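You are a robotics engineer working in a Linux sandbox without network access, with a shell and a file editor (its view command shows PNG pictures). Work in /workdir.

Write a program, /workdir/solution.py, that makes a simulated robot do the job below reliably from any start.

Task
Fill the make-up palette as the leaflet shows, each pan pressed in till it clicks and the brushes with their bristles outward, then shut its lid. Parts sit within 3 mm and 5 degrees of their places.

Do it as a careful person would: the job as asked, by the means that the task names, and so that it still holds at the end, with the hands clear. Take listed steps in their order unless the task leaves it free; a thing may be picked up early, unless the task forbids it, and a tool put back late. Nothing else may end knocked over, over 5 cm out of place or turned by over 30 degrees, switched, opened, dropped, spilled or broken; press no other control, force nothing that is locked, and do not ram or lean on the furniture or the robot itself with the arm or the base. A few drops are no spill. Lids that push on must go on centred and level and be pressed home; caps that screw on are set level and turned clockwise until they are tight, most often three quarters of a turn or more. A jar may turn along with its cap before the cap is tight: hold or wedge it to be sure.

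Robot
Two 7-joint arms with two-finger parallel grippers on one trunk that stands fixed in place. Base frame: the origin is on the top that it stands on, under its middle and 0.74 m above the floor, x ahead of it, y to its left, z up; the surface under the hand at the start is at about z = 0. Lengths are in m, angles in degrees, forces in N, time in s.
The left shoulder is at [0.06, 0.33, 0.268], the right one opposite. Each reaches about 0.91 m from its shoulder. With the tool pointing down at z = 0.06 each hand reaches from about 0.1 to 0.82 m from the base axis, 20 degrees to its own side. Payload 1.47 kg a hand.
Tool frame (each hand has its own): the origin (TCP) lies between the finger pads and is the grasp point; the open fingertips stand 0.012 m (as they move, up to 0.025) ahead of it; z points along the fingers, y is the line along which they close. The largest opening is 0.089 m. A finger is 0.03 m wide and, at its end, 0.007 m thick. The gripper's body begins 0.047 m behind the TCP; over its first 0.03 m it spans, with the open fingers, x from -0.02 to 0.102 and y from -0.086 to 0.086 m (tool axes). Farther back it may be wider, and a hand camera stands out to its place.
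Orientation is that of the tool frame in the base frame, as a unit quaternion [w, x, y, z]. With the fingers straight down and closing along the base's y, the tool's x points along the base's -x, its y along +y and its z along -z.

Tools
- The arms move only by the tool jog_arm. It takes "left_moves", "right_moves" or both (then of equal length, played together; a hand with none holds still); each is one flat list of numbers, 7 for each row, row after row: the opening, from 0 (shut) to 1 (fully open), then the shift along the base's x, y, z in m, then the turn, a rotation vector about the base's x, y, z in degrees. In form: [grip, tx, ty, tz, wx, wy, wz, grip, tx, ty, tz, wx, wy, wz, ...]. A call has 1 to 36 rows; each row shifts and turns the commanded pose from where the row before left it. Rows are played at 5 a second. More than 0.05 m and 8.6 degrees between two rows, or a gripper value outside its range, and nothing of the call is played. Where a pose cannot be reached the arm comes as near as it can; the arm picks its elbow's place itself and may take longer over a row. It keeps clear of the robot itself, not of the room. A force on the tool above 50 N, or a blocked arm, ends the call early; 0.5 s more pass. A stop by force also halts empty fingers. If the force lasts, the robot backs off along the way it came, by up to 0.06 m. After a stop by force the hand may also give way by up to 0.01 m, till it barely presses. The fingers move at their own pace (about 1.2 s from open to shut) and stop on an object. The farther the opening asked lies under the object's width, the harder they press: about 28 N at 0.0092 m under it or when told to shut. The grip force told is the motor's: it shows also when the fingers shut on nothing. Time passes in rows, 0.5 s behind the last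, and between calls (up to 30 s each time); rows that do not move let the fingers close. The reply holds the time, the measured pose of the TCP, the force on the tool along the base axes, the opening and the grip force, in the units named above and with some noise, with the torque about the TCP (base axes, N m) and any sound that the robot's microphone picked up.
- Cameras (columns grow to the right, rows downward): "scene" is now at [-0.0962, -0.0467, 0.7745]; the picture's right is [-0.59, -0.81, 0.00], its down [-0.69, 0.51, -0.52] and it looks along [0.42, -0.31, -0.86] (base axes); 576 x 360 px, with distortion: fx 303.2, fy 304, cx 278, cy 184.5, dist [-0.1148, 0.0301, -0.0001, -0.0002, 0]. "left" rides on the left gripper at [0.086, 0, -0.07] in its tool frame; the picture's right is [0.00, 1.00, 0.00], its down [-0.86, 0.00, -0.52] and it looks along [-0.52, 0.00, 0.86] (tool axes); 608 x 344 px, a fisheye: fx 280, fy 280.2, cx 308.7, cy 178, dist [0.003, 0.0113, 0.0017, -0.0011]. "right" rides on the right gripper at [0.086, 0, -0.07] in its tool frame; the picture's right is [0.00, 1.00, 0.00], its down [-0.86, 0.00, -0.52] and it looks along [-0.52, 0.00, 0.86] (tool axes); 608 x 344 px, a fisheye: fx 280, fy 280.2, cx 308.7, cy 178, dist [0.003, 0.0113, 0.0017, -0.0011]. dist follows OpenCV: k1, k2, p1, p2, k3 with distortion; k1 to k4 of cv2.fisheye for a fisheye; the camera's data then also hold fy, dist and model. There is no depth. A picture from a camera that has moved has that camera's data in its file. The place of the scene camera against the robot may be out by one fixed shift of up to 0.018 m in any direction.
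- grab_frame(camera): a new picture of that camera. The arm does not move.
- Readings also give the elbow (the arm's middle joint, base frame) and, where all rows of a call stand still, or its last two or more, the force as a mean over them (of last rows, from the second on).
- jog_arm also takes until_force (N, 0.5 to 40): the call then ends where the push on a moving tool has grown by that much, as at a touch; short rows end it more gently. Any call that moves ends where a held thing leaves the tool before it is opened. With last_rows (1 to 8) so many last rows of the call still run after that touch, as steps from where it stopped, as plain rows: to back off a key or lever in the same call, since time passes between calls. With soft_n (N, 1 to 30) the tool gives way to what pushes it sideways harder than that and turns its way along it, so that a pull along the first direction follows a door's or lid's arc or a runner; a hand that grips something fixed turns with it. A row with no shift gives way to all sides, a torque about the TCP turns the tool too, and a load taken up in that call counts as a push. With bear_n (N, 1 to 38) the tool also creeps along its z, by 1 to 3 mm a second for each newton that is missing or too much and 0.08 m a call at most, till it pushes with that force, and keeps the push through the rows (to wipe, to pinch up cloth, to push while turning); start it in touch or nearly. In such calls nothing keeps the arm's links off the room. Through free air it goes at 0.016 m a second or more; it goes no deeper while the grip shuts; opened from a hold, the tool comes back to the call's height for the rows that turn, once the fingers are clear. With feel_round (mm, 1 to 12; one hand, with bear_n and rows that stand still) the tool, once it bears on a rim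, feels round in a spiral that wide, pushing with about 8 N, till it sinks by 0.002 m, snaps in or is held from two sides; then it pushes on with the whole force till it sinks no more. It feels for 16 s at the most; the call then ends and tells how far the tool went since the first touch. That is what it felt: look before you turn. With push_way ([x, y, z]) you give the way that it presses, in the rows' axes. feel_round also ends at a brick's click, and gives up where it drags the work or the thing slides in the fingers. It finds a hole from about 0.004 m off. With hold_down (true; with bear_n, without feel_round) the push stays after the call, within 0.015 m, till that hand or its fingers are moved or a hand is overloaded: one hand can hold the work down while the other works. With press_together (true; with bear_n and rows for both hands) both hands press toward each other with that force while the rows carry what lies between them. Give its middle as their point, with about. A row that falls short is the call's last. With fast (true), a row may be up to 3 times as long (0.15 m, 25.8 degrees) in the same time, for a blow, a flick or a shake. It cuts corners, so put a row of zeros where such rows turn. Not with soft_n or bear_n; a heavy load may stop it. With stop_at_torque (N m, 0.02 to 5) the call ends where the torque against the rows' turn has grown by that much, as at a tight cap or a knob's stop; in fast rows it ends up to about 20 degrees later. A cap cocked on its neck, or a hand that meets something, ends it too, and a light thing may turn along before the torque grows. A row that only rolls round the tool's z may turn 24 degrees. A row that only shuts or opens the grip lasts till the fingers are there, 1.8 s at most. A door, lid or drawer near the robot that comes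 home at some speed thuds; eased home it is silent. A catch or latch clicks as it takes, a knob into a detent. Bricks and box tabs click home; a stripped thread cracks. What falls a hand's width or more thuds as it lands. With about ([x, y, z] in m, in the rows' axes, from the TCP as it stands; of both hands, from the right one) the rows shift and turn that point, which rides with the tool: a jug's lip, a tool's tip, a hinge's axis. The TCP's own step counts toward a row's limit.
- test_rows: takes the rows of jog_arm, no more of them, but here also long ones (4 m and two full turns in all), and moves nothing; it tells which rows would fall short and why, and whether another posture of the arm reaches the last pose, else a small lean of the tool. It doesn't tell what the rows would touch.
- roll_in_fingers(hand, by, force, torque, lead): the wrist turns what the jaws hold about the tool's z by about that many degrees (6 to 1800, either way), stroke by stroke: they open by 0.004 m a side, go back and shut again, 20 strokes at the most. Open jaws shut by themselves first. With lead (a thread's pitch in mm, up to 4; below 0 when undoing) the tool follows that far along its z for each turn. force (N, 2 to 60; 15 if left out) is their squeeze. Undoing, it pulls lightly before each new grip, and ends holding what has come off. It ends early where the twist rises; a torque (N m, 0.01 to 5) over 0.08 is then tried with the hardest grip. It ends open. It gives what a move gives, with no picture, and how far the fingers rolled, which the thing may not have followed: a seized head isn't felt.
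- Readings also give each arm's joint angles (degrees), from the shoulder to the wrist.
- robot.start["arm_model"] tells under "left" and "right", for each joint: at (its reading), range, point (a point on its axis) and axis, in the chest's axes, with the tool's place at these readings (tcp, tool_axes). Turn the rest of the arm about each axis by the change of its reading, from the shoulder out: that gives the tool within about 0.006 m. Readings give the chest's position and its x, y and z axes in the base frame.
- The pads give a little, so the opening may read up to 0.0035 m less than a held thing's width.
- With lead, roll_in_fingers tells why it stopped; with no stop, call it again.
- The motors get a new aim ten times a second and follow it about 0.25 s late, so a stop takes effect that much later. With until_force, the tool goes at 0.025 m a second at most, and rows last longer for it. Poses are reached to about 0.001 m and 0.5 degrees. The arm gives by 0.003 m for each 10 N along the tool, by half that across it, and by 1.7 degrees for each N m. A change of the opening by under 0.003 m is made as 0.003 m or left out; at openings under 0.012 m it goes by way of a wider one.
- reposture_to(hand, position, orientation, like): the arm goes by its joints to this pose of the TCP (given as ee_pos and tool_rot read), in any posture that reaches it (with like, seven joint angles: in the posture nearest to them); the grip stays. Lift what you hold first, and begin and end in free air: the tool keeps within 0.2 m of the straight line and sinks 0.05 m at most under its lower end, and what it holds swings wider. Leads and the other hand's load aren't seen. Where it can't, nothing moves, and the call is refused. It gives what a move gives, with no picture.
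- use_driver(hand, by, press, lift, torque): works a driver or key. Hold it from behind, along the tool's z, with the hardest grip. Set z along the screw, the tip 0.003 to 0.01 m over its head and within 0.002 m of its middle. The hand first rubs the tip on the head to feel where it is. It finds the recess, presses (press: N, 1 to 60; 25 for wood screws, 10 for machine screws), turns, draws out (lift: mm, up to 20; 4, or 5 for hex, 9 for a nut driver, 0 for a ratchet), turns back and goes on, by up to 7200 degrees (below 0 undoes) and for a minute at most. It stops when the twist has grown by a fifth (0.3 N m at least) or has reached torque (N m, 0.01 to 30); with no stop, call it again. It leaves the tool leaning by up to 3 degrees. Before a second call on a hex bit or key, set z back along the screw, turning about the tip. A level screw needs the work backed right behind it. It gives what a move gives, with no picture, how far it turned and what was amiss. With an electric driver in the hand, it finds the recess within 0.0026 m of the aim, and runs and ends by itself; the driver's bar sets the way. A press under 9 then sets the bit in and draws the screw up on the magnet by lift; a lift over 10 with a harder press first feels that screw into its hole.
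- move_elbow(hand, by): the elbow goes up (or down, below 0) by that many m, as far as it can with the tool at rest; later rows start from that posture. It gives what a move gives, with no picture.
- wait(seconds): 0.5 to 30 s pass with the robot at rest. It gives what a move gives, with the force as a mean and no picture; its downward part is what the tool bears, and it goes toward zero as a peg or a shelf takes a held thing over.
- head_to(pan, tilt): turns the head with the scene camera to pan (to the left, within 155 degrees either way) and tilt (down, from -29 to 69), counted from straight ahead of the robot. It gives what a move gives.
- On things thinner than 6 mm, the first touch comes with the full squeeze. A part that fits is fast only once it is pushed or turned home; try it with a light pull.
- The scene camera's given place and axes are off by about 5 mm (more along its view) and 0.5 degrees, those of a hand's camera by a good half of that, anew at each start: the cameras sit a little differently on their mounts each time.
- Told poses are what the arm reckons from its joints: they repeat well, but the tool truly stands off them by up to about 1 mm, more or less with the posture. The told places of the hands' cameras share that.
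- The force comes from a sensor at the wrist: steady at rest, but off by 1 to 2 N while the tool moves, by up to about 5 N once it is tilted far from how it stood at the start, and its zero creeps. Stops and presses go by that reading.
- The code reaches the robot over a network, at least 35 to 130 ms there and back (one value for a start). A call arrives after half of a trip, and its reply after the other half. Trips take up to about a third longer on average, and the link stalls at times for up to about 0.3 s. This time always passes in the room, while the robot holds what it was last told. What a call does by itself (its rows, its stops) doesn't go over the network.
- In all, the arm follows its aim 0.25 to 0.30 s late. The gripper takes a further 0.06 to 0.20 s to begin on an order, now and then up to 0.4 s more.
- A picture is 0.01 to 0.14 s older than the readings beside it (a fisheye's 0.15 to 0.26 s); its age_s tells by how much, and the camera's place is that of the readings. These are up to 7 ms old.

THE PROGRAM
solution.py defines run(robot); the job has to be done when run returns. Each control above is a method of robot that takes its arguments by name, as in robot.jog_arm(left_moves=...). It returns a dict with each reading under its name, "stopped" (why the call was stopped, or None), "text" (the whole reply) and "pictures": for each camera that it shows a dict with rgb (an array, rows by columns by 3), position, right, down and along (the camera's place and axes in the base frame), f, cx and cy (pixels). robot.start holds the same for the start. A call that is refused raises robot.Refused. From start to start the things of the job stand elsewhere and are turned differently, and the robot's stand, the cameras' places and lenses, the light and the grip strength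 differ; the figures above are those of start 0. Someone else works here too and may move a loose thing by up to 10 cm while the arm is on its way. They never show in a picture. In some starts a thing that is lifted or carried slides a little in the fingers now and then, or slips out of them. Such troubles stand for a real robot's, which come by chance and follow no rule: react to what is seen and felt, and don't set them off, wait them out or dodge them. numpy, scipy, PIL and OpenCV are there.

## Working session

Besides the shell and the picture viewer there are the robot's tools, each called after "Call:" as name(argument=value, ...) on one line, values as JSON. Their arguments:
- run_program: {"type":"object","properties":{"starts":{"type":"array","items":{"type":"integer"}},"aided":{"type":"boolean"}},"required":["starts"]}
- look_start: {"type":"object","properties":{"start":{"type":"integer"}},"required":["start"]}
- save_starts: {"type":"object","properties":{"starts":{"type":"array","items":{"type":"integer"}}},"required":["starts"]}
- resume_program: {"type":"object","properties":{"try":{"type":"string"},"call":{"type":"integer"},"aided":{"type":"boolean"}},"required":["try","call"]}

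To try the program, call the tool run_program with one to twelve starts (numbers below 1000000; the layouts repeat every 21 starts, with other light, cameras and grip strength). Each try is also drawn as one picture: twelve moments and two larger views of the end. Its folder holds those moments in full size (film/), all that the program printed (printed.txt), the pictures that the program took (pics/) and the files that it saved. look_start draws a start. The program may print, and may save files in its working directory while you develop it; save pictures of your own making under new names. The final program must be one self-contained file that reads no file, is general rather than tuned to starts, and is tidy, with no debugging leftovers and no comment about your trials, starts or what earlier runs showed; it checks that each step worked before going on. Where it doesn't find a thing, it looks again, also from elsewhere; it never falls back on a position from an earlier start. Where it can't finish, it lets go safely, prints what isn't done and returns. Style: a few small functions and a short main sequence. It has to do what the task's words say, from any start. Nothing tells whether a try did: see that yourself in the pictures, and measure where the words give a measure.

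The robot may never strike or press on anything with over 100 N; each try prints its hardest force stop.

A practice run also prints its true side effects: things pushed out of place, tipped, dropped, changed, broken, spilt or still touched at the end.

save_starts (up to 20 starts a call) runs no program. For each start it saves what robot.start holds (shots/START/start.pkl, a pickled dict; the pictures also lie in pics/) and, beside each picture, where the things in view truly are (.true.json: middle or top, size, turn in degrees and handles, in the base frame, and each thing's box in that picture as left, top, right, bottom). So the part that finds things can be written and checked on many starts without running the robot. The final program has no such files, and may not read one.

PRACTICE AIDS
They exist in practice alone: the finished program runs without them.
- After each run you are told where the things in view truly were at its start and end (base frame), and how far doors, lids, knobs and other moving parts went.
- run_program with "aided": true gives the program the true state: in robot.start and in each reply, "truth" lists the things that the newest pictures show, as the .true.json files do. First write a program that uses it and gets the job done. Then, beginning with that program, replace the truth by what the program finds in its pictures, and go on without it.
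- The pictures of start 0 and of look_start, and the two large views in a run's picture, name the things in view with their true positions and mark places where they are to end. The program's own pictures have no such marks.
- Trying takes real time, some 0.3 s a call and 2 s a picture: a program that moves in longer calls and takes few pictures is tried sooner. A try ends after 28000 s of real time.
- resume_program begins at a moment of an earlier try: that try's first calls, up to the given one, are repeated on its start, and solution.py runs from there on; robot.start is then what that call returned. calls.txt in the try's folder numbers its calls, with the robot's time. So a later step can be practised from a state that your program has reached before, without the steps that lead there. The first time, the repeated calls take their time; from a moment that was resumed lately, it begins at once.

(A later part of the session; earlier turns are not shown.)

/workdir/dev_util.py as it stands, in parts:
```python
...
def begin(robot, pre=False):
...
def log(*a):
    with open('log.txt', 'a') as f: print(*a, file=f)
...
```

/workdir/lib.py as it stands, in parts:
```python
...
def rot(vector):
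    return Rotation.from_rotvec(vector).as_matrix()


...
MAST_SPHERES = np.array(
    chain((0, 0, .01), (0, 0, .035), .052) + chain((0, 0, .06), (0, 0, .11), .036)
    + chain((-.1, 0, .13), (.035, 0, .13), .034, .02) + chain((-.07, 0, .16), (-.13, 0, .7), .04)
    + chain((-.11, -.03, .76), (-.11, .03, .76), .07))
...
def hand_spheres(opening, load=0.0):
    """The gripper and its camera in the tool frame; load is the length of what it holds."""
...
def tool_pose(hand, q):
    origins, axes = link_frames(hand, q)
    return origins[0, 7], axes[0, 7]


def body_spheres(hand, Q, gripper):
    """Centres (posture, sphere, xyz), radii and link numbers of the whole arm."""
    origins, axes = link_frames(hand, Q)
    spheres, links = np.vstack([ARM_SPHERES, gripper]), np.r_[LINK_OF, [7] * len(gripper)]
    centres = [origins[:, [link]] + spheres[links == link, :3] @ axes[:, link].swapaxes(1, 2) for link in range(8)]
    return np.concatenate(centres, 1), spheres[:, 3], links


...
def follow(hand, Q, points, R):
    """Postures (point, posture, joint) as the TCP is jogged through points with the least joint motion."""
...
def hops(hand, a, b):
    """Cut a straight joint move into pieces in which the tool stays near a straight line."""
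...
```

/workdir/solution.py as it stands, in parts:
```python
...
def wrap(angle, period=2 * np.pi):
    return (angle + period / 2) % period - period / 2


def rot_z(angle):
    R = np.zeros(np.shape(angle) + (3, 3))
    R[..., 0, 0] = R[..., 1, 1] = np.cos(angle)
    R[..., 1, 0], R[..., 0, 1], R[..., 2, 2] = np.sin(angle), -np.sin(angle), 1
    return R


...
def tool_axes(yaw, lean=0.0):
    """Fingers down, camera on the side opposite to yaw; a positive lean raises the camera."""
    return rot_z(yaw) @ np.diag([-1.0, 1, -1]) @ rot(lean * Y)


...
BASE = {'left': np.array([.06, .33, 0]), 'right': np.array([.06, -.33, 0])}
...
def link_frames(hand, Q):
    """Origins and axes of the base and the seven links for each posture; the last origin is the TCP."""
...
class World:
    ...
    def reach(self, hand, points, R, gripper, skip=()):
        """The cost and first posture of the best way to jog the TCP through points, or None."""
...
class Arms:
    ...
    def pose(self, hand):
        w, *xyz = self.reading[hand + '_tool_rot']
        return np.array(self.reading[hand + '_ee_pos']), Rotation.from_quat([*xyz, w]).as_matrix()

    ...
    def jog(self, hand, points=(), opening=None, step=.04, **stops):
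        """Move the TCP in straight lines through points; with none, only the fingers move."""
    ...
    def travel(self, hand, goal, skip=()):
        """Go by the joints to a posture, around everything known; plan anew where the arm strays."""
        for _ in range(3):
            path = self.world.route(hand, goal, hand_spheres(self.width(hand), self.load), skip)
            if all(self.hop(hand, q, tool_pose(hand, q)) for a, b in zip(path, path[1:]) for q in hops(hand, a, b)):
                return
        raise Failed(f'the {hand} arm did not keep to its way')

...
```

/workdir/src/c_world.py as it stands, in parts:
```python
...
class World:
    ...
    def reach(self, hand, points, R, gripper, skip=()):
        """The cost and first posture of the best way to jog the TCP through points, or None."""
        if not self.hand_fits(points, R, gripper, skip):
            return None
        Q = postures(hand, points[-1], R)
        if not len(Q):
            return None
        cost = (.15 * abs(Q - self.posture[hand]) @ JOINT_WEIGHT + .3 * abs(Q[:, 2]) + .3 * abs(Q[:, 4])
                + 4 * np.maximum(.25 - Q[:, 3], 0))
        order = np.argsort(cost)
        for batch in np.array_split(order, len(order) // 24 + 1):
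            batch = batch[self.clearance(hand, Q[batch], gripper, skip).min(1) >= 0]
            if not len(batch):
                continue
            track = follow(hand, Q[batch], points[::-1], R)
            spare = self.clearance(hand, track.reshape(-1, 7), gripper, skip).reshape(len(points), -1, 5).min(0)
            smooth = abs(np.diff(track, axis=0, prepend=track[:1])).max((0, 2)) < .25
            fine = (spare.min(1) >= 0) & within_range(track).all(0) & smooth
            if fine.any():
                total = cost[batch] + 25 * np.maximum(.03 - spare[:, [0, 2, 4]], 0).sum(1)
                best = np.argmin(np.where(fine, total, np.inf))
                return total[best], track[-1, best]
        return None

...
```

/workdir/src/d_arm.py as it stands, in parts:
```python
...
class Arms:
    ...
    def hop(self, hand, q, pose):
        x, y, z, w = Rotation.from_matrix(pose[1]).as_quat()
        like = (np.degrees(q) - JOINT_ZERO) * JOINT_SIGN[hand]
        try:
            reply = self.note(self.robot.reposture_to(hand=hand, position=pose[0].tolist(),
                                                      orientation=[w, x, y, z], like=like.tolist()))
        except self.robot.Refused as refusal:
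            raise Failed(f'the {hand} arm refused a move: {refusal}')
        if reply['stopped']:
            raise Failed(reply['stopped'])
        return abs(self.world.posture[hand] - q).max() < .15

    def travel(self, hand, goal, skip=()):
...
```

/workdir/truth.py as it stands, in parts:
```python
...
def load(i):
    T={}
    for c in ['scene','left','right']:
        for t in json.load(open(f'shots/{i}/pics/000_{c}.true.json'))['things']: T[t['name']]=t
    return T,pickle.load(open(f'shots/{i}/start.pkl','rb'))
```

Call:
run_program(starts=[7,17], aided=true)

```text
start 7: the program ran to its end; ended at 302 s after 160 calls; force stops 0; side effects: none; picture: runs/012_start7/film.png
truly, at the start (base frame, m): make-up palette middle [0.271, -0.073, 0.007], turned -87.0 degrees; pink eye brush middle [0.384, 0.188, 0.005], turned -63.0 degrees; white eye brush middle [0.209, -0.323, 0.005], turned 112.0 degrees; champagne eye shadow pan middle [0.107, -0.109, 0.006], turned -20.0 degrees; gilt eye shadow pan middle [0.13, 0.031, 0.006], turned 131.0 degrees; copper eye shadow pan middle [0.488, -0.367, 0.006], turned 15.0 degrees; cocoa eye shadow pan middle [0.022, 0.086, 0.006], turned -27.0 degrees; plum eye shadow pan middle [0.378, 0.099, 0.006], turned 56.0 degrees; frost eye shadow pan middle [0.301, -0.267, 0.006], turned -161.0 degrees; slate eye shadow pan middle [0.157, 0.129, 0.006], turned 92.0 degrees; moss eye shadow pan middle [0.255, -0.407, 0.006], turned 145.0 degrees; lagoon eye shadow pan middle [0.366, -0.297, 0.006], turned -146.0 degrees; navy eye shadow pan middle [0.304, 0.155, 0.006], turned -28.0 degrees; petal blush pan middle [0.138, -0.175, 0.006], turned -172.0 degrees; poppy blush pan middle [0.054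, 0.163, 0.006], turned -106.0 degrees; header card middle [0.401, 0.375, 0.104], turned -90.0 degrees
truly, at the end (base frame, m): make-up palette middle [0.271, -0.073, 0.007], turned -87.0 degrees; pink eye brush middle [0.384, 0.188, 0.005], turned -63.0 degrees; white eye brush middle [0.209, -0.323, 0.005], turned 112.0 degrees; champagne eye shadow pan middle [0.107, -0.109, 0.006], turned -20.0 degrees; gilt eye shadow pan middle [0.13, 0.031, 0.006], turned 131.0 degrees; copper eye shadow pan middle [0.488, -0.367, 0.006], turned 15.0 degrees; cocoa eye shadow pan middle [0.022, 0.086, 0.006], turned -27.0 degrees; plum eye shadow pan middle [0.378, 0.099, 0.006], turned 56.0 degrees; frost eye shadow pan middle [0.22, -0.247, 0.006], turned -153.0 degrees; slate eye shadow pan middle [0.157, 0.129, 0.006], turned 92.0 degrees; moss eye shadow pan middle [0.255, -0.407, 0.006], turned 145.0 degrees; lagoon eye shadow pan middle [0.366, -0.297, 0.006], turned -146.0 degrees; navy eye shadow pan middle [0.304, 0.155, 0.006], turned -28.0 degrees; petal blush pan middle [0.138, -0.175, 0.006], turned -172.0 degrees; poppy blush pan middle [0.054, 0.163, 0.006], turned -106.0 degrees; make-up palette lid middle [0.401, -0.065, 0.052], turned to 140.0 degrees (shut 0.0, open 140.0)
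truly, parts that move: make-up palette lid turns from 0 (shut) to 140 (open) degrees: 140 at the start, 140 to 140 on the way, 140 at the end
32 real 334 {}

start 17: the program ran to its end; ended at 325 s after 176 calls; force stops 0; side effects: none; picture: runs/012_start17/film.png
truly, at the start (base frame, m): make-up palette middle [0.221, -0.395, 0.007], turned -92.0 degrees; pink eye brush middle [0.314, -0.092, 0.005], turned 73.0 degrees; white eye brush middle [0.226, -0.613, 0.005], turned -39.0 degrees; champagne eye shadow pan middle [0.046, -0.517, 0.006], turned -46.0 degrees; gilt eye shadow pan middle [0.212, -0.104, 0.006], turned -6.0 degrees; copper eye shadow pan middle [0.329, -0.655, 0.006], turned -62.0 degrees; cocoa eye shadow pan middle [0.302, -0.217, 0.006], turned -71.0 degrees; plum eye shadow pan middle [0.383, -0.258, 0.006], turned -90.0 degrees; frost eye shadow pan middle [0.358, -0.505, 0.006], turned 4.0 degrees; slate eye shadow pan middle [0.405, -0.12, 0.006], turned -15.0 degrees; moss eye shadow pan middle [0.113, -0.664, 0.006], turned -15.0 degrees; lagoon eye shadow pan middle [0.194, -0.695, 0.006], turned 107.0 degrees; navy eye shadow pan middle [0.408, -0.186, 0.006], turned 79.0 degrees; petal blush pan middle [0.402, -0.652, 0.006], turned 174.0 degrees; poppy blush pan middle [0.133, -0.192, 0.006], turned 165.0 degrees; header card middle [0.401, 0.075, 0.104], turned -90.0 degrees
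truly, at the end (base frame, m): make-up palette middle [0.221, -0.395, 0.007], turned -92.0 degrees; pink eye brush middle [0.314, -0.092, 0.005], turned 73.0 degrees; white eye brush middle [0.226, -0.613, 0.005], turned -39.0 degrees; champagne eye shadow pan middle [0.046, -0.517, 0.006], turned -46.0 degrees; gilt eye shadow pan middle [0.212, -0.104, 0.006], turned -6.0 degrees; copper eye shadow pan middle [0.329, -0.655, 0.006], turned -62.0 degrees; cocoa eye shadow pan middle [0.302, -0.217, 0.006], turned -71.0 degrees; plum eye shadow pan middle [0.383, -0.258, 0.006], turned -90.0 degrees; frost eye shadow pan middle [0.358, -0.505, 0.006], turned 4.0 degrees; slate eye shadow pan middle [0.405, -0.12, 0.006], turned -15.0 degrees; lagoon eye shadow pan middle [0.194, -0.695, 0.006], turned 107.0 degrees; navy eye shadow pan middle [0.408, -0.186, 0.006], turned 79.0 degrees; petal blush pan middle [0.402, -0.652, 0.006], turned 174.0 degrees; poppy blush pan middle [0.133, -0.192, 0.006], turned 165.0 degrees; make-up palette lid middle [0.351, -0.4, 0.052], turned to 140.0 degrees (shut 0.0, open 140.0); leaflet middle [0.582, -0.274, 0.133], turned -80.0 degrees
truly, parts that move: make-up palette lid turns from 0 (shut) to 140 (open) degrees: 140 at the start, 140 to 140 on the way, 140 at the end
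33 real 332 {}
```

```bash
cd /workdir; for d in runs/012*; do echo $d; grep -c '^hop' $d/log.txt; grep -v 'True {}' $d/log.txt | grep -v '^jog' | cut -c1-260 | head -30; grep '^jog' $d/log.txt | cut -c1-200 | head -40; done
```

```text
runs/012_start17
105
FAILED no free way for the right arm
hop right [-72, -37, 2, 14, -169, -32, 159] [ 0.155 -0.501  0.121] dev [-10, -1, 3, -1, 8, -1, -13] T 1.7 False {}
hop right [-72, -37, 2, 14, -169, -32, 159] [ 0.155 -0.501  0.121] dev [-10, -1, 4, -1, 8, -1, -13] T 0.8 False {}
hop right [-72, -37, 2, 14, -169, -32, 159] [ 0.155 -0.501  0.121] dev [-10, -1, 4, -1, 8, -1, -13] T 0.8 False {}
FAILED the right arm did not keep to its way
hop right [-119, 2, -7, 36, 21, 81, -165] [ 0.009 -0.541  0.104] dev [12, 0, -12, 0, 0, 0, 0] T 2.7 False {}
hop right [-119, 2, -7, 36, 21, 81, -165] [ 0.009 -0.541  0.104] dev [12, 0, -12, 0, 0, 0, 0] T 1.1 False {}
hop right [-119, 2, -7, 36, 21, 81, -165] [ 0.009 -0.541  0.104] dev [12, 0, -12, 0, 0, 0, 0] T 1.1 False {}
FAILED the right arm did not keep to its way
hop right [-150, -9, 27, 38, 19, 94, -168] [ 0.02  -0.525  0.164] dev [9, 0, -9, 0, -1, 0, 1] T 2.9 False {}
hop right [-150, 1, 27, 34, 17, 82, -167] [ 0.02  -0.525  0.104] dev [10, 0, -10, 0, 0, 0, 0] T 1.0 False {}
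hop right [-150, 1, 27, 34, 17, 82, -167] [ 0.02  -0.525  0.104] dev [10, 0, -10, 0, 0, 0, 0] T 0.8 False {}
FAILED the right arm did not keep to its way
jog [-17, -7, -25, 13, 30, 64, -165] dev [0, 0, 0, 0, 0, 0, 0] [[0.215 0.023 0.265 0.01  0.039]] {}
jog [100, -54, -64, 4, -61, 55, -125] dev [0, 0, 0, 0, 0, 0, 0] [[0.142 0.025 0.107 0.025 0.021]] {}
jog [2, 39, -45, 62, -13, 66, 135] dev [0, 0, 0, 0, 0, 0, 0] [[0.046 0.023 0.295 0.013 0.182]] {}
jog [56, 5, 6, 26, -34, 67, 165] dev [0, 0, 0, 0, 0, 0, 0] [[0.395 0.023 0.079 0.022 0.095]] {}
jog [-57, -12, 4, 16, 2, 27, -84] dev [1, 0, -1, 0, -1, 0, 1] [[0.15  0.025 0.297 0.021 0.103]] {}
jog [42, -10, 10, 17, 4, 27, 92] dev [-1, 0, 1, 0, 0, 0, -1] [[0.346 0.025 0.041 0.013 0.108]] {}
jog [-95, -2, 3, 22, -57, 14, 90] dev [1, 0, -1, 0, 0, 0, 1] [[0.005 0.022 0.33  0.032 0.121]] {}
jog [34, 2, -10, 22, -128, -25, 54] dev [-1, 0, 1, 0, -1, 0, 1] [[0.348 0.022 0.063 0.011 0.096]] {}
jog [78, -29, -28, 4, -25, 33, 87] dev [0, 0, 0, 0, 0, 0, 0] [[0.236 0.025 0.072 0.013 0.034]] {}
jog [-46, -2, -28, 24, -55, 18, 96] dev [0, 0, 0, 0, 0, 0, 0] [[0.012 0.022 0.291 0.01  0.127]] {}
jog [47, -11, -2, 16, -1, 27, 86] dev [-1, 0, 1, 0, 0, 1, -1] [[0.33  0.025 0.064 0.015 0.109]] {}
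jog [-43, -1, -25, 17, -32, -3, 27] dev [-2, 0, 2, 0, -3, 0, 2] [[0.038 0.022 0.29  0.012 0.1  ]] {}
jog [-41, -12, -30, 17, 167, -28, -128] dev [2, 0, -2, 0, -1, 0, 1] [[0.168 0.025 0.289 0.026 0.031]] {}
jog [-81, -11, 0, 17, 0, 27, 51] dev [0, 0, 0, 0, 0, 0, 0] [[0.052 0.025 0.316 0.013 0.111]] {}
jog [44, -28, -11, 4, -38, 42, 133] dev [-1, 0, 1, 0, 1, 0, -1] [[0.258 0.022 0.161 0.012 0.034]] {}
jog [119, -9, -38, 19, 2, 61, -169] dev [-1, 0, 1, 0, 0, 0, 0] [[0.339 0.022 0.124 0.036 0.018]] {}
jog [-101, -26, -3, 4, -2, 30, 156] dev [0, 0, 1, 0, 0, 0, 0] [[0.148 0.025 0.337 0.019 0.045]] {}
jog [31, 3, 31, 32, -22, 62, 165] dev [0, 0, 0, 0, 0, 0, 0] [[0.388 0.022 0.05  0.029 0.111]] {}
jog [28, -8, -6, 21, 9, 49, -165] dev [0, 0, 0, 0, 0, 0, 0] [[0.32  0.022 0.139 0.016 0.103]] {}
jog [161, -33, -76, 19, 127, -42, -154] dev [1, 0, -1, 0, 0, 0, 0] [[0.306 0.025 0.112 0.013 0.034]] {}
jog [88, -39, -67, 12, 125, -45, -162] dev [3, -3, -2, 0, -3, -3, 4] [[0.165 0.025 0.224 0.012 0.039]] {}
jog [1, 17, -70, 36, -4, 38, 117] dev [1, 1, -1, 0, 2, 0, -1] [[0.021 0.022 0.294 0.014 0.183]] {}
jog [35, 30, -19, 22, -132, -52, -15] dev [0, 0, 0, 0, 0, 0, 0] [[0.412 0.023 0.14  0.041 0.023]] {}
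jog [82, -12, -26, 19, -2, 50, -168] dev [-1, 0, 1, 0, 0, 0, 0] [[0.328 0.022 0.082 0.026 0.079]] {}
jog [-48, 4, -17, 34, 3, 30, 132] dev [0, 0, 0, 0, 0, 0, 0] [[0.031 0.025 0.292 0.013 0.194]] {}
jog [-13, -15, -25, 14, 167, -28, -131] dev [2, 0, -1, 0, -1, 0, 1] [[0.229 0.025 0.288 0.012 0.016]] {}
jog [63, -20, 2, 9, 2, 28, 160] dev [-1, 0, 1, 0, 1, 0, -1] [[0.311 0.025 0.06  0.013 0.069]] {}
jog [-62, -3, 13, 25, 1, 28, 126] dev [1, 0, -1, 0, 0, 0, 0] [[0.118 0.025 0.3   0.025 0.147]] {}
jog [-92, -20, -19, 9, -13, 29, -167] dev [1, 0, -1, 0, -1, 0, 1] [[0.13  0.025 0.327 0.048 0.066]] {}
jog [46, -4, 24, 15, -43, 61, 162] dev [0, 0, 0, 0, 0, 0, 0] [[0.374 0.023 0.104 0.023 0.052]] {}
jog [-147, -8, 44, 22, 12, 28, 168] dev [1, 0, -1, 0, -1, 0, 1] [[0.063 0.025 0.364 0.05  0.094]] {}
jog [-143, -68, -83, 21, 105, -72, -7] dev [-1, 5, 0, 0, 2, 4, -2] [[0.319 0.025 0.141 0.05  0.027]] {}
jog [-95, 27, -1, 14, -114, -43, -17] dev [-1, 0, 2, 0, -1, 1, 1] [[0.152 0.023 0.33  0.01  0.045]] {}
runs/012_start7
91
hop left [103, 45, -83, 10, 152, -11, -55] [0.23  0.141 0.104] dev [49, -1, -79, 25, -10, -47, -45] T 0.0 the left arm refused a move: it found no way there; nothing moved {}
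FAILED the left arm refused a move: it found no way there; nothing moved
FAILED no free way for the left arm
hop left [-38, -46, -38, 10, 128, -21, -153] [0.102 0.069 0.114] dev [6, -10, 2, 7, 7, -16, -4] T 0.0 the left arm refused a move: it found no way there; nothing moved {}
FAILED the left arm refused a move: it found no way there; nothing moved
hop left [60, -15, -42, 10, 121, -53, -23] [0.224 0.193 0.114] dev [-46, -21, 2, 4, 7, 8, -67] T 0.0 the left arm refused a move: it found no way there; nothing moved {}
FAILED the left arm refused a move: it found no way there; nothing moved
hop left [-34, 0, -19, 33, -24, 80, 163] [0.107 0.118 0.104] dev [-27, 0, 27, 0, 0, 0, 0] T 1.7 False {}
hop left [-34, 0, -19, 33, -24, 80, 163] [0.107 0.118 0.104] dev [-27, 0, 27, 0, 0, 0, 0] T 1.4 False {}
hop left [-34, 0, -19, 33, -24, 80, 163] [0.107 0.118 0.104] dev [-27, 0, 27, 0, 0, 0, 0] T 1.4 False {}
FAILED the left arm did not keep to its way
FAILED no free way for the left arm
hop left [-70, -1, -6, 43, 0, 44, -2] [ 0.155 -0.075  0.125] dev [14, 0, -14, 0, -1, 0, 0] T 2.4 False {}
hop left [-70, -1, -6, 43, 0, 44, -2] [ 0.155 -0.075  0.125] dev [14, 0, -14, 0, -1, 0, 1] T 1.0 False {}
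hop left [-70, -1, -6, 43, 0, 44, -2] [ 0.155 -0.075  0.125] dev [14, 0, -14, 0, -1, 0, 1] T 1.1 False {}
FAILED the left arm did not keep to its way
FAILED no free way for the left arm
hop left [-38, -48, -53, 20, 137, -61, 102] [-0.023  0.179  0.125] dev [0, 7, 27, -7, -1, 46, -9] T 0.0 the left arm refused a move: it found no way there; nothing moved {}
FAILED the left arm refused a move: it found no way there; nothing moved
jog [-84, -11, -13, 8, 24, 65, -167] dev [-1, -3, -1, 3, -4, 5, 2] [[0.525 0.023 0.039 0.04  0.004]] {'left hand out of reach, approached as far as the arm can': "row 2 (row 2: the arm would meet the 
jog [-87, 15, 6, 22, -2, -28, -2] dev [3, 0, -4, 0, -3, 1, 2] [[0.311 0.022 0.177 0.01  0.018]] {}
jog [-83, 35, 14, 73, 2, 88, -168] dev [0, 0, 0, 0, 0, 0, 0] [[0.25  0.023 0.177 0.01  0.044]] {}
jog [-137, 39, 99, 22, 122, -47, -28] dev [0, 1, 0, 0, -1, -1, 0] [[0.502 0.025 0.101 0.015 0.029]] {}
jog [-54, 67, -2, 130, -42, 89, 126] dev [0, 0, -1, 0, 1, 0, 0] [[0.142 0.023 0.181 0.021 0.135]] {}
jog [-72, 15, -3, 42, 40, 10, -55] dev [0, 0, 0, 0, 0, 0, 0] [[0.248 0.022 0.178 0.01  0.052]] {}
jog [-70, -20, -11, 11, 15, 45, -146] dev [1, 0, -1, 0, -1, 0, 1] [[0.491 0.022 0.13  0.01  0.034]] {}
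jog [-68, 28, -3, 70, 2, 42, -102] dev [0, 0, 0, 0, 0, 0, 0] [[0.227 0.025 0.178 0.012 0.052]] {}
jog [-43, -27, 13, 4, 11, 31, 3] dev [0, 0, -1, 0, 0, 0, 0] [[0.581 0.025 0.045 0.037 0.041]] {}
jog [-46, -16, -7, 14, 9, 48, -161] dev [1, 0, -1, 0, 0, 0, 0] [[0.524 0.022 0.063 0.032 0.074]] {}
jog [43, -36, -78, 20, 124, -44, -152] dev [1, 0, 0, 0, 0, 0, 1] [[0.512 0.025 0.069 0.013 0.039]] {}
jog [-35, -19, 0, 9, 0, 28, 6] dev [0, 0, 0, 0, 0, 0, 0] [[0.565 0.025 0.064 0.018 0.072]] {}
jog [-80, 33, 7, 69, 1, 17, -13] dev [1, 0, -1, 0, 0, 0, 0] [[0.131 0.022 0.177 0.019 0.036]] {}
jog [-35, -8, -30, 15, -73, 5, 75] dev [-1, 0, 1, 0, 1, 0, -1] [[0.459 0.022 0.141 0.014 0.077]] {}
jog [-28, 2, -12, 33, -17, 48, 153] dev [0, 0, 0, 0, 0, 0, 0] [[0.508 0.022 0.123 0.025 0.143]] {}
jog [0, -7, -61, 25, 167, -28, 24] dev [0, 0, 0, 0, 0, 0, 0] [[0.506 0.025 0.107 0.014 0.014]] {}
jog [-61, 1, -3, 29, 0, 29, -117] dev [1, 0, -1, 0, 0, 0, 0] [[0.418 0.025 0.18  0.012 0.101]] {}
jog [-65, -13, -24, 15, 168, -28, -39] dev [2, 0, -1, 0, 0, 0, 1] [[0.531 0.025 0.135 0.013 0.023]] {}
jog [-120, -34, 95, 19, -3, 13, 89] dev [0, 0, 0, 0, 0, 0, 0] [[0.483 0.021 0.063 0.009 0.051]] {}
jog [-80, 10, 7, 42, -2, 32, 151] dev [6, 0, -6, 0, 2, 0, -1] [[0.34  0.025 0.177 0.012 0.016]] {}
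jog [-64, 26, 1, 67, -1, 40, -9] dev [0, 0, 0, 0, 1, 0, -1] [[0.223 0.025 0.179 0.012 0.108]] {}
jog [-35, 3, 15, 22, 143, -33, -33] dev [1, 0, -1, 0, 0, 0, 0] [[0.571 0.022 0.064 0.017 0.07 ]] {}
jog [-52, 49, -33, 97, 29, 57, 108] dev [0, 0, 0, 0, 0, 0, 0] [[0.128 0.025 0.182 0.015 0.012]] {}
jog [-4, -9, -40, 21, 168, -28, -117] dev [1, 0, -1, 0, -1, 0, 1] [[0.554 0.025 0.063 0.044 0.049]] {}
jog [-51, 3, -13, 23, 135, -28, -48] dev [1, 0, -1, 0, 0, 0, 0] [[0.501 0.022 0.182 0.014 0.008]] {}
jog [-64, 35, -4, 80, 3, 46, 107] dev [1, 0, -1, 0, 1, 0, 0] [[0.199 0.025 0.179 0.012 0.068]] {}
jog [-53, 3, -23, 32, 3, 29, -63] dev [0, 0, 0, 0, 0, 0, 0] [[0.373 0.025 0.181 0.027 0.015]] {}
jog [-77, -25, -1, 5, -1, 30, -133] dev [1, 0, -2, 0, -1, 0, 0] [[0.509 0.025 0.12  0.021 0.021]] {}
jog [-108, -49, 101, 15, -3, 17, 106] dev [0, 0, 0, 0, 0, 0, -1] [[0.531 0.023 0.007 0.023 0.033]] {}
jog [-101, 10, 55, 28, 1, 71, -169] dev [-3, 1, 2, 0, -1, 0, 0] [[0.513 0.023 0.007 0.05  0.041]] {}
jog [-72, 31, 0, 76, -13, 62, 152] dev [-1, 0, 1, 0, -1, 0, 1] [[0.217 0.022 0.178 0.011 0.037]] {}
jog [-64, -4, 16, 24, 2, 28, 99] dev [1, 0, -1, 0, 0, 0, 0] [[0.476 0.025 0.152 0.012 0.106]] {}
```

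```bash
cd /workdir; grep 'would meet' runs/012*/log.txt | cut -c1-400; cat > t2.py <<'E'
from lib import *
import pickle
def pairs(h,Q,w):
    c,r,l=body_spheres(h,Q,hand_spheres(w)); out={}
    D=(np.linalg.norm(c[:,:,None]-c[:,None],axis=-1)-r[:,None]-r).min(0)
    for a,b in ((7,5),(7,4),(7,3),(7,2),(7,1),(7,0),(6,4),(6,3),(6,2),(6,1),(6,0),(5,2),(5,1),(5,0),(4,2),(4,1),(4,0),(3,0),(3,1)):
        out[a,b]=D[np.ix_(l==a,l==b)].min()
    out['m']=(np.linalg.norm(c[:,l>1,None]-MAST_SPHERES[:,:3],axis=-1)-r[l>1,None]-MAST_SPHERES[:,3]).min()
    return out
good={}
for d in ('012_start7','012_start17'):
    for h,q0,q,q1,res,P,w in pickle.load(open(f'runs/{d}/hops.pkl','rb')):
        o=pairs(h,np.linspace(q0,q if isinstance(res,str) else q1,20),w)
        if isinstance(res,str): print('REF',np.round(np.degrees(q0)),np.round(np.degrees(q)),{k:round(v*1e3) for k,v in o.items() if v<.03})
        else:
            for k,v in o.items(): good[k]=min(good.get(k,1),v)
print({k:round(v*1e3) for k,v in good.items()})
print({k:round(v*1e3) for k,v in pairs('left',np.radians([-85,-14,-14,11,20,70,-165]),.04).items() if v<.05})
E
python3 t2.py
```

```text
runs/012_start7/log.txt:jog [-84, -11, -13, 8, 24, 65, -167] dev [-1, -3, -1, 3, -4, 5, 2] [[0.525 0.023 0.039 0.04  0.004]] {'left hand out of reach, approached as far as the arm can': "row 2 (row 2: the arm would meet the robot's body; short by 0.024 m and 0.0 degrees)"}
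REF [ 152.   44. -162.   35.  142.  -58. -100.] [103.  45. -83.  10. 152. -11. -55.] {(6, 1): 13}
REF [ -32.  -57.  -36.   17.  135.  -38. -157.] [ -38.  -46.  -38.   10.  128.  -21. -153.] {'m': 19}
REF [ 15. -36. -39.  14. 128. -46. -90.] [ 60. -15. -42.  10. 121. -53. -23.] {}
REF [-38. -40. -26.  13. 136. -15.  93.] [-38. -48. -53.  20. 137. -61. 102.] {}
{(7, 5): 23, (7, 4): 66, (7, 3): 112, (7, 2): 36, (7, 1): 17, (7, 0): 29, (6, 4): 25, (6, 3): 131, (6, 2): 26, (6, 1): 22, (6, 0): 76, (5, 2): 20, (5, 1): 0, (5, 0): 69, (4, 2): 26, (4, 1): 98, (4, 0): 201, (3, 0): 126, (3, 1): 71, 'm': 16}
{(7, 2): 47, (7, 1): 36, (7, 0): 23, (4, 2): 31, 'm': 44}
```

```bash
cd /workdir; cat > dev_run.py <<'E'

import re
def run(robot):
    w, a = begin(robot); h = 'left'; out = []
    r = w.reach(h, np.array([[.33, -.05, .33]]), tool_axes(np.pi), hand_spheres(.04)); a.jog(h, opening=.04); a.travel(h, r[1])
    p0, R0 = a.pose(h)
    for name, c, dirs in (('rbase', BASE['right'], (20, 60)), ('mast', np.zeros(3), (0, 60, -50)), ('own', BASE['left'], (-60,))):
        for d in np.radians(dirs):
            e = np.array([np.cos(d), np.sin(d), 0])
            for yaw, lean in ((0, 0), (90, 0), (180, 0), (135, 0), (180, 20), (180, 45), (135, 40)):
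                R = tool_axes(d + np.radians(yaw), np.radians(lean)); s = c + e * (.3 if name == 'own' else .24) + .03 * Z
                turn = wrap(d + np.radians(yaw) - np.pi)
                rows = [[.45, *(s - p0), 0, 0, np.degrees(turn)], [.45, 0, 0, 0, *np.degrees(Rotation.from_matrix(R @ (rot_z(turn) @ R0).T).as_rotvec())], [.45, *(c + e * .04 + .03 * Z - s), 0, 0, 0]]
                rep = robot.test_rows(left_moves=[float(x) for r in rows for x in r])
                t = rep.get('left hand would fall short', ''); log(name, round(np.degrees(d)), yaw, lean, t)
                out.append((name, c, e, R, t, [np.array(r) for r in rows]))
    pickle.dump((out, w.posture), open('probe.pkl', 'wb'))
E
cat src/[a-d]_*.py dev_util.py dev_run.py > solution.py
```

```text
(no output)
```

Call:
run_program(starts=[13], aided=true)

```text
start 13: the program crashed; ended at 24 s after 16 calls; force stops 0; side effects: none; picture: runs/013_start13/film.png
truly, at the start (base frame, m): make-up palette middle [0.286, -0.197, 0.007], turned -84.0 degrees; pink eye brush middle [0.327, 0.021, 0.005], turned -175.0 degrees; white eye brush middle [0.306, -0.509, 0.005], turned -99.0 degrees; champagne eye shadow pan middle [0.329, -0.414, 0.006], turned 114.0 degrees; gilt eye shadow pan middle [0.115, 0.166, 0.006], turned -108.0 degrees; copper eye shadow pan middle [0.061, -0.195, 0.006], turned 111.0 degrees; cocoa eye shadow pan middle [0.481, 0.015, 0.006], turned 5.0 degrees; plum eye shadow pan middle [0.172, 0.098, 0.006], turned 85.0 degrees; frost eye shadow pan middle [0.245, -0.504, 0.006], turned -111.0 degrees; slate eye shadow pan middle [0.059, -0.083, 0.006], turned -105.0 degrees; moss eye shadow pan middle [0.455, -0.359, 0.006], turned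 -104.0 degrees; lagoon eye shadow pan middle [0.161, -0.368, 0.006], turned 31.0 degrees; navy eye shadow pan middle [0.17, -0.184, 0.006], turned 148.0 degrees; petal blush pan middle [0.158, -0.528, 0.006], turned 70.0 degrees; poppy blush pan middle [0.24, 0.061, 0.006], turned -179.0 degrees; make-up palette lid middle [0.415, -0.185, 0.052], turned to 140.0 degrees (shut 0.0, open 140.0)
truly, at the end (base frame, m): make-up palette middle [0.286, -0.197, 0.007], turned -84.0 degrees; pink eye brush middle [0.327, 0.021, 0.005], turned -175.0 degrees; white eye brush middle [0.306, -0.509, 0.005], turned -99.0 degrees; champagne eye shadow pan middle [0.329, -0.414, 0.006], turned 114.0 degrees; gilt eye shadow pan middle [0.115, 0.166, 0.006], turned -108.0 degrees; cocoa eye shadow pan middle [0.481, 0.015, 0.006], turned 5.0 degrees; plum eye shadow pan middle [0.172, 0.098, 0.006], turned 85.0 degrees; frost eye shadow pan middle [0.245, -0.504, 0.006], turned -111.0 degrees; slate eye shadow pan middle [0.059, -0.083, 0.006], turned -105.0 degrees; moss eye shadow pan middle [0.455, -0.359, 0.006], turned -104.0 degrees; lagoon eye shadow pan middle [0.161, -0.368, 0.006], turned 31.0 degrees; navy eye shadow pan middle [0.17, -0.184, 0.006], turned 148.0 degrees; poppy blush pan middle [0.24, 0.061, 0.006], turned -179.0 degrees; make-up palette lid middle [0.415, -0.185, 0.052], turned to 140.0 degrees (shut 0.0, open 140.0); header card middle [0.401, 0.275, 0.104], turned -90.0 degrees; stepped side panel middle [0.294, 0.235, 0.058], turned -90.0 degrees
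truly, parts that move: make-up palette lid turns from 0 (shut) to 140 (open) degrees: 140 at the start, 140 to 140 on the way, 140 at the end
Traceback (most recent call last):
  File "solution.py", line 506, in run
    r = w.reach(h, np.array([[.33, -.05, .33]]), tool_axes(np.pi), hand_spheres(.04)); a.jog(h, opening=.04); a.travel(h, r[1])
                                                                                                              ~~~~~~~~^^^^^^^^^
  File "solution.py", line 424, in travel
    raise Failed(f'the {hand} arm did not keep to its way')
<run_path>.Failed: the left arm did not keep to its way
```

```bash
cd /workdir; grep -v '^hop' runs/013*/log.txt | sed 's/the arm would meet/meet/g; s/ degrees//g' | cut -c1-200
```

```text
(no output)
```

```bash
cd /workdir; tail -5 runs/013*/log.txt; grep -h '^hop' runs/012*/log.txt | python3 -c "
import sys,re,numpy as np
R=[]
for l in sys.stdin:
    m=re.findall(r'\[([-\d, ]+)\]',l)
    if 'refused' in l: continue
    q=eval(m[0]);d=eval(m[-1]); R.append((max(map(abs,d)),q,d))
R.sort(reverse=True); seen=set()
for r in R:
    if r[0]>=4 and tuple(r[1]) not in seen: seen.add(tuple(r[1])); print(r)
print(np.percentile([r[0] for r in R],[50,75,90]))"
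```

```text
hop right [0, -20, 0, 140, 0, 90, 145] [ 0.311 -0.33   0.897] dev [-1, 0, 0, 0, 1, 0, 0] T 2.2 True {}
hop left [9, -11, -7, 76, 0, 87, 40] [0.475 0.347 0.38 ] dev [1, 0, -1, 0, 0, 0, 0] T 2.7 True {}
hop left [-38, -3, -16, 77, -1, 79, -54] [ 0.33 -0.05  0.33] dev [9, 0, -9, 0, -1, 0, 1] T 2.6 False {}
hop left [-38, -3, -16, 77, -1, 79, -54] [ 0.33 -0.05  0.33] dev [9, 0, -9, 0, -1, 0, 1] T 1.0 False {}
hop left [-38, -3, -16, 77, -1, 79, -54] [ 0.33 -0.05  0.33] dev [9, 0, -9, 0, -1, 0, 1] T 0.9 False {}
(27, (-34, 0, -19, 33, -24, 80, 163), (-27, 0, 27, 0, 0, 0, 0))
(14, (-70, -1, -6, 43, 0, 44, -2), (14, 0, -14, 0, -1, 0, 1))
(13, (-72, -37, 2, 14, -169, -32, 159), (-10, -1, 4, -1, 8, -1, -13))
(12, (-119, 2, -7, 36, 21, 81, -165), (12, 0, -12, 0, 0, 0, 0))
(10, (-150, 1, 27, 34, 17, 82, -167), (10, 0, -10, 0, 0, 0, 0))
(9, (-150, -9, 27, 38, 19, 94, -168), (9, 0, -9, 0, -1, 0, 1))
(8, (-31, -4, -26, 34, 14, 80, -165), (-8, 0, 8, 0, 0, 0, 0))
(8, (-106, 0, -12, 13, -91, -58, 2), (8, 0, -8, 0, 0, 0, 0))
(6, (-51, 76, -1, 154, -42, 103, 118), (1, -1, -6, -2, 6, -2, -1))
(6, (-65, 64, 12, 137, -20, 83, 101), (2, -1, -6, -1, 5, -1, -2))
(5, (-20, -29, -17, 19, 169, -47, -133), (5, -1, -3, 0, -2, 0, 4))
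(5, (-49, -26, -20, 21, 168, -46, -128), (5, -1, -3, 0, -3, 0, 4))
(5, (-83, -10, 27, 32, 3, 87, -61), (5, 1, -5, 0, -1, 0, 1))
(5, (-99, 14, -3, 18, -133, -54, 4), (4, 0, -5, 0, 1, -1, -1))
(5, (-107, 6, 60, 38, 3, 84, -171), (5, -1, -5, 0, 1, 0, -1))
(4, (82, -49, -27, 10, -24, 57, 89), (-3, 1, 4, 0, 3, -1, -3))
(4, (63, 0, 5, 34, -27, 79, 161), (-4, 0, 4, 0, 0, 0, 0))
(4, (60, -20, 0, 75, 0, 95, 158), (-4, 0, 3, 0, 1, 0, -1))
(4, (60, -20, 0, 75, 0, 95, 129), (-4, 0, 3, 0, 1, 0, -1))
(4, (37, 13, -103, 41, -8, 52, 120), (-2, 3, 2, 0, 4, 0, -3))
(4, (-13, -23, -28, 24, 165, -46, -112), (4, -1, -2, 0, -2, 0, 3))
(4, (-16, -18, -32, 31, 101, -11, 76), (-1, 0, 1, -1, -4, 0, 4))
(4, (-44, -26, -21, 10, 41, -5, -27), (-1, 0, 0, 0, -4, 0, 3))
(4, (-45, -47, -11, 9, 129, -23, -70), (2, -1, -1, -1, -3, -1, 4))
(4, (-52, -25, -3, 22, 7, 65, -160), (4, 0, -4, 0, -1, 0, 2))
(4, (-67, -39, -14, 43, 171, -81, -37), (4, 0, -2, 0, -1, 0, 2))
(4, (-71, -28, -16, 20, 170, -47, -39), (4, 0, -3, 0, -2, 0, 3))
(4, (-77, 0, 3, 45, 0, 45, 149), (-4, 0, 4, 0, 0, 0, 0))
(4, (-86, -7, -1, 15, -24, -14, 15), (3, 0, -1, 0, 4, 0, -4))
(4, (-92, -16, -12, 17, 17, 80, -164), (4, 0, -4, 0, -1, 0, 1))
(4, (-113, -13, -21, 8, -49, -63, 1), (4, -1, -3, 0, 1, 1, -1))
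[2. 3. 5.]
```

```bash
cd /workdir; python3 - <<'E'
import re
s=open('src/d_arm.py').read()
s=s.replace("        return abs(self.world.posture[hand] - q).max() < .15\n","        origins = link_frames(hand, [q, self.world.posture[hand]])[0]\n        return abs(origins[0] - origins[1]).max() < .04 and abs(self.world.posture[hand] - q).max() < .6\n")
open('src/d_arm.py','w').write(s)
s=open('src/c_world.py').read()
s=s.replace("""                + 4 * np.maximum(.25 - Q[:, 3], 0))""","""                + 4 * np.maximum(.3 - Q[:, 3], 0) + 2 * np.maximum(abs(Q) - 2.7, 0).sum(1)
                + 2 * np.maximum(abs(Q[:, [1, 2, 4]]) - 1.5, 0).sum(1) + .3 * (abs(Q[:, 1]) < .07))""")
open('src/c_world.py','w').write(s)
E
cat src/[a-d]_*.py dev_util.py dev_run.py > solution.py
```

```text
(no output)
```

Call:
run_program(starts=[13], aided=true)

```text
start 13: the program ran to its end; ended at 24 s after 56 calls; force stops 0; side effects: none; picture: runs/014_start13/film.png
truly, at the start (base frame, m): make-up palette middle [0.286, -0.197, 0.007], turned -84.0 degrees; pink eye brush middle [0.327, 0.021, 0.005], turned -175.0 degrees; white eye brush middle [0.306, -0.509, 0.005], turned -99.0 degrees; champagne eye shadow pan middle [0.329, -0.414, 0.006], turned 114.0 degrees; gilt eye shadow pan middle [0.115, 0.166, 0.006], turned -108.0 degrees; copper eye shadow pan middle [0.061, -0.195, 0.006], turned 111.0 degrees; cocoa eye shadow pan middle [0.481, 0.015, 0.006], turned 5.0 degrees; plum eye shadow pan middle [0.172, 0.098, 0.006], turned 85.0 degrees; frost eye shadow pan middle [0.245, -0.504, 0.006], turned -111.0 degrees; slate eye shadow pan middle [0.059, -0.083, 0.006], turned -105.0 degrees; moss eye shadow pan middle [0.455, -0.359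, 0.006], turned -104.0 degrees; lagoon eye shadow pan middle [0.161, -0.368, 0.006], turned 31.0 degrees; navy eye shadow pan middle [0.17, -0.184, 0.006], turned 148.0 degrees; petal blush pan middle [0.158, -0.528, 0.006], turned 70.0 degrees; poppy blush pan middle [0.24, 0.061, 0.006], turned -179.0 degrees; make-up palette lid middle [0.415, -0.185, 0.052], turned to 140.0 degrees (shut 0.0, open 140.0)
truly, at the end (base frame, m): make-up palette middle [0.286, -0.197, 0.007], turned -84.0 degrees; pink eye brush middle [0.327, 0.021, 0.005], turned -175.0 degrees; white eye brush middle [0.306, -0.509, 0.005], turned -99.0 degrees; champagne eye shadow pan middle [0.329, -0.414, 0.006], turned 114.0 degrees; gilt eye shadow pan middle [0.115, 0.166, 0.006], turned -108.0 degrees; cocoa eye shadow pan middle [0.481, 0.015, 0.006], turned 5.0 degrees; plum eye shadow pan middle [0.172, 0.098, 0.006], turned 85.0 degrees; frost eye shadow pan middle [0.245, -0.504, 0.006], turned -111.0 degrees; slate eye shadow pan middle [0.059, -0.083, 0.006], turned -105.0 degrees; moss eye shadow pan middle [0.455, -0.359, 0.006], turned -104.0 degrees; lagoon eye shadow pan middle [0.161, -0.368, 0.006], turned 31.0 degrees; navy eye shadow pan middle [0.17, -0.184, 0.006], turned 148.0 degrees; poppy blush pan middle [0.24, 0.061, 0.006], turned -179.0 degrees; make-up palette lid middle [0.415, -0.185, 0.052], turned to 140.0 degrees (shut 0.0, open 140.0); header card middle [0.401, 0.275, 0.104], turned -90.0 degrees; stepped side panel middle [0.294, 0.235, 0.058], turned -90.0 degrees
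truly, parts that move: make-up palette lid turns from 0 (shut) to 140 (open) degrees: 140 at the start, 140 to 140 on the way, 140 at the end
```

```bash
cd /workdir; grep -v '^hop' runs/014*/log.txt | sed 's/the arm would meet/meet/g; s/ degrees//g' | cut -c1-200
```

```text
rbase 20 0 0 row 3 (row 3: meet the robot's body; short by 0.141 m and 0.0; no clear posture reaches the last pose from here)
rbase 20 90 0 row 3 (row 3: meet the robot's body; short by 0.114 m and 0.0; no clear posture reaches the last pose from here)
rbase 20 180 0 row 3 (row 3: meet the robot's body; short by 0.087 m and 0.0; no clear posture reaches the last pose from here)
rbase 20 135 0 row 3 (row 3: meet the robot's body; short by 0.087 m and 0.0; no clear posture reaches the last pose from here)
rbase 20 180 20 row 3 (row 3: meet the other arm; short by 0.158 m and 0.0; no clear posture reaches the last pose from here)
rbase 20 180 45 row 2, 3 (row 2: meet the other arm; short by 0.0 m and 14.0; no clear posture reaches the last pose from here)
rbase 20 135 40 row 3 (row 3: meet the other arm; short by 0.18 m and 0.0; no clear posture reaches the last pose from here)
rbase 60 0 0 row 3 (row 3: meet the robot's body; short by 0.134 m and 0.0; no clear posture reaches the last pose from here)
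rbase 60 90 0 row 3 (row 3: meet the other arm; short by 0.113 m and 0.0; no clear posture reaches the last pose from here)
rbase 60 180 0 row 3 (row 3: meet the other arm; short by 0.114 m and 0.0; no clear posture reaches the last pose from here)
rbase 60 135 0 row 3 (row 3: meet the other arm; short by 0.113 m and 0.0; no clear posture reaches the last pose from here)
rbase 60 180 20 row 3 (row 3: meet the other arm; short by 0.2 m and 0.0; no clear posture reaches the last pose from here)
rbase 60 180 45 row 2, 3 (row 2: meet the other arm; short by 0.0 m and 25.0; no clear posture reaches the last pose from here)
rbase 60 135 40 row 3 (row 3: meet the other arm; short by 0.189 m and 0.0; no clear posture reaches the last pose from here)
mast 0 0 0 row 3 (row 3: meet the robot's body; short by 0.085 m and 0.0; no clear posture reaches the last pose from here)
mast 0 90 0 row 3 (row 3: meet the robot's body; short by 0.064 m and 0.0; no clear posture reaches the last pose from here)
mast 0 180 0 row 3 (row 3: meet the robot's body; short by 0.031 m and 0.0; no clear posture reaches the last pose from here)
mast 0 135 0 row 3 (row 3: meet the robot's body; short by 0.047 m and 0.0; no clear posture reaches the last pose from here)
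mast 0 180 20 row 3 (row 3: meet the robot's body; short by 0.075 m and 0.0; no clear posture reaches the last pose from here)
mast 0 180 45 row 3 (row 3: meet the robot's body; short by 0.172 m and 0.0; no clear posture reaches the last pose from here)
mast 0 135 40 row 3 (row 3: meet the robot's body; short by 0.073 m and 0.0; no clear posture reaches the last pose from here)
mast 60 0 0 row 1, 2, 3 (row 1: joint 2, 4 at its end (1 is at the shoulder); short by 0.042 m and 12.0; no clear posture reaches the last pose from here)
mast 60 90 0 row 1, 2, 3 (row 1: joint 4 at its end (1 is at the shoulder); short by 0.045 m and 3.0; no clear posture reaches the last pose from here)
mast 60 180 0 row 1, 2, 3 (row 1: joint 4 at its end (1 is at the shoulder); short by 0.045 m and 6.0; no clear posture reaches the last pose from here)
mast 60 135 0 row 1, 2, 3 (row 1: joint 4 at its end (1 is at the shoulder); short by 0.045 m and 2.0; no clear posture reaches the last pose from here)
mast 60 180 20 row 1, 2, 3 (row 1: joint 4 at its end (1 is at the shoulder); short by 0.045 m and 6.0; no clear posture reaches the last pose from here)
mast 60 180 45 row 1, 2, 3 (row 1: joint 4 at its end (1 is at the shoulder); short by 0.045 m and 6.0; no clear posture reaches the last pose from here)
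mast 60 135 40 row 1, 2, 3 (row 1: joint 4 at its end (1 is at the shoulder); short by 0.045 m and 2.0; no clear posture reaches the last pose from here)
mast -50 0 0 row 1, 2, 3 (row 1: meet the robot's body; short by 0.01 m and 3.0; no clear posture reaches the last pose from here)
mast -50 90 0 row 3 (row 3: meet the robot's body; short by 0.064 m and 0.0; no clear posture reaches the last pose from here)
mast -50 180 0 row 3 (row 3: meet the robot's body; short by 0.033 m and 0.0; no clear posture reaches the last pose from here)
mast -50 135 0 row 3 (row 3: meet the robot's body; short by 0.046 m and 0.0; no clear posture reaches the last pose from here)
mast -50 180 20 row 3 (row 3: meet the robot's body; short by 0.075 m and 0.0; no clear posture reaches the last pose from here)
mast -50 180 45 row 3 (row 3: meet the robot's body; short by 0.176 m and 0.0; no clear posture reaches the last pose from here)
mast -50 135 40 row 3 (row 3: meet the robot's body; short by 0.073 m and 0.0; no clear posture reaches the last pose from here)
own -60 0 0 row 3 (row 3: meet the robot's body; short by 0.172 m and 0.0; no clear posture reaches the last pose from here)
own -60 90 0 row 3 (row 3: meet the robot's body; short by 0.15 m and 0.0; no clear posture reaches the last pose from here)
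own -60 180 0 row 3 (row 3: meet the robot's body; short by 0.156 m and 0.0; no clear posture reaches the last pose from here)
own -60 135 0 row 3 (row 3: meet the robot's body; short by 0.156 m and 0.0; no clear posture reaches the last pose from here)
own -60 180 20 row 3 (row 3: meet the robot's body; short by 0.23 m and 0.0; no clear posture reaches the last pose from here)
own -60 180 45 row 2, 3 (row 2: meet the robot's body; short by 0.0 m and 13.0; no clear posture reaches the last pose from here)
own -60 135 40 row 3 (row 3: meet the robot's body; short by 0.217 m and 0.0; no clear posture reaches the last pose from here)
```

```bash
cd /workdir; cat src/[a-d]_*.py > lib.py; cat > t2.py <<'E'
from lib import *
import pickle,re
out,post=pickle.load(open('runs/014_start13/probe.pkl','rb')); G=hand_spheres(.04); h='left'
ci,ri,li=body_spheres('right',post['right'],hand_spheres(.089))
for name,c,e,R,t,rows in out:
    if not t.startswith('row 3'): continue
    sh=float(re.search(r'short by ([\d.]+)',t)[1]); q=post[h][None]; p,Rr=tool_pose(h,q)
    for k,r in enumerate(rows):
        d=r[1:4]-(sh*-e if k==2 else 0)
        for i in range(15): p=p+d/15; Rr=rot(np.radians(r[4:])/15)@Rr; q=follow(h,q,[p],Rr)[0]
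    cs,rs,ls=body_spheres(h,q,G); m=ls>=4
    o=[]
    for nm,C,Rad,L in (('other',ci[0],ri,li),('mast',MAST_SPHERES[:,:3],MAST_SPHERES[:,3],np.arange(len(MAST_SPHERES))),('own',cs[0][ls<2],rs[ls<2],ls[ls<2])):
        D=cdist(cs[0][m],C)-rs[m,None]-Rad; i,j=np.unravel_index(D.argmin(),D.shape); o.append((round(D.min()*1e3),nm,'link',int(ls[m][i]),float(rs[m][i]),'vs',int(L[j]),np.round(cs[0][m][i],3).tolist()))
    print(name,round(.04+sh,3),'body' if 'body' in t else 'arm',min(o))
E
python3 t2.py
```

```text
rbase 0.181 body (8, 'other', 'link', 7, 0.024, 'vs', 0, [0.142, -0.3, 0.113])
rbase 0.154 body (23, 'other', 'link', 5, 0.04, 'vs', 2, [0.162, -0.191, 0.277])
rbase 0.127 body (-5, 'other', 'link', 5, 0.04, 'vs', 2, [0.134, -0.201, 0.277])
rbase 0.127 body (-2, 'other', 'link', 5, 0.04, 'vs', 2, [0.137, -0.2, 0.277])
rbase 0.198 arm (-9, 'other', 'link', 5, 0.04, 'vs', 2, [0.13, -0.201, 0.26])
rbase 0.22 arm (3, 'other', 'link', 6, 0.044, 'vs', 2, [0.123, -0.188, 0.219])
rbase 0.174 body (1, 'other', 'link', 7, 0.024, 'vs', 0, [0.1, -0.26, 0.113])
rbase 0.153 arm (-5, 'other', 'link', 6, 0.044, 'vs', 2, [0.137, -0.198, 0.277])
rbase 0.154 arm (-4, 'other', 'link', 6, 0.044, 'vs', 2, [0.137, -0.196, 0.277])
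rbase 0.153 arm (-5, 'other', 'link', 6, 0.044, 'vs', 2, [0.137, -0.197, 0.277])
rbase 0.24 arm (-3, 'other', 'link', 6, 0.044, 'vs', 2, [0.138, -0.195, 0.262])
rbase 0.229 arm (4, 'other', 'link', 6, 0.044, 'vs', 2, [0.021, -0.173, 0.219])
mast 0.125 body (-40, 'mast', 'link', 7, 0.024, 'vs', 12, [0.032, 0.0, 0.113])
mast 0.104 body (-21, 'mast', 'link', 7, 0.022, 'vs', 12, [0.069, -0.0, 0.122])
mast 0.071 body (-52, 'mast', 'link', 7, 0.024, 'vs', 12, [0.029, 0.0, 0.13])
mast 0.087 body (-25, 'mast', 'link', 7, 0.036, 'vs', 12, [0.078, -0.009, 0.14])
mast 0.115 body (-37, 'mast', 'link', 7, 0.024, 'vs', 12, [0.041, 0.0, 0.11])
mast 0.212 body (-23, 'mast', 'link', 6, 0.044, 'vs', 12, [0.076, 0.0, 0.166])
mast 0.113 body (-22, 'mast', 'link', 7, 0.036, 'vs', 12, [0.054, 0.041, 0.114])
mast 0.104 body (-2, 'mast', 'link', 7, 0.022, 'vs', 12, [0.044, -0.053, 0.122])
mast 0.073 body (-34, 'mast', 'link', 7, 0.024, 'vs', 11, [0.02, -0.024, 0.13])
mast 0.086 body (-24, 'mast', 'link', 7, 0.024, 'vs', 12, [0.059, -0.024, 0.13])
mast 0.115 body (-19, 'mast', 'link', 7, 0.024, 'vs', 12, [0.026, -0.032, 0.11])
mast 0.216 body (-6, 'mast', 'link', 6, 0.044, 'vs', 12, [0.04, -0.048, 0.183])
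mast 0.113 body (-32, 'mast', 'link', 7, 0.036, 'vs', 12, [0.067, -0.015, 0.114])
own 0.212 body (33, 'own', 'link', 6, 0.044, 'vs', 1, [0.101, 0.191, 0.277])
own 0.19 body (5, 'own', 'link', 6, 0.044, 'vs', 1, [0.11, 0.23, 0.277])
own 0.196 body (11, 'own', 'link', 6, 0.044, 'vs', 1, [0.106, 0.219, 0.277])
own 0.196 body (11, 'own', 'link', 6, 0.044, 'vs', 1, [0.11, 0.222, 0.277])
own 0.27 body (81, 'own', 'link', 6, 0.044, 'vs', 1, [0.153, 0.169, 0.262])
own 0.257 body (39, 'own', 'link', 6, 0.044, 'vs', 1, [0.166, 0.232, 0.256])
```

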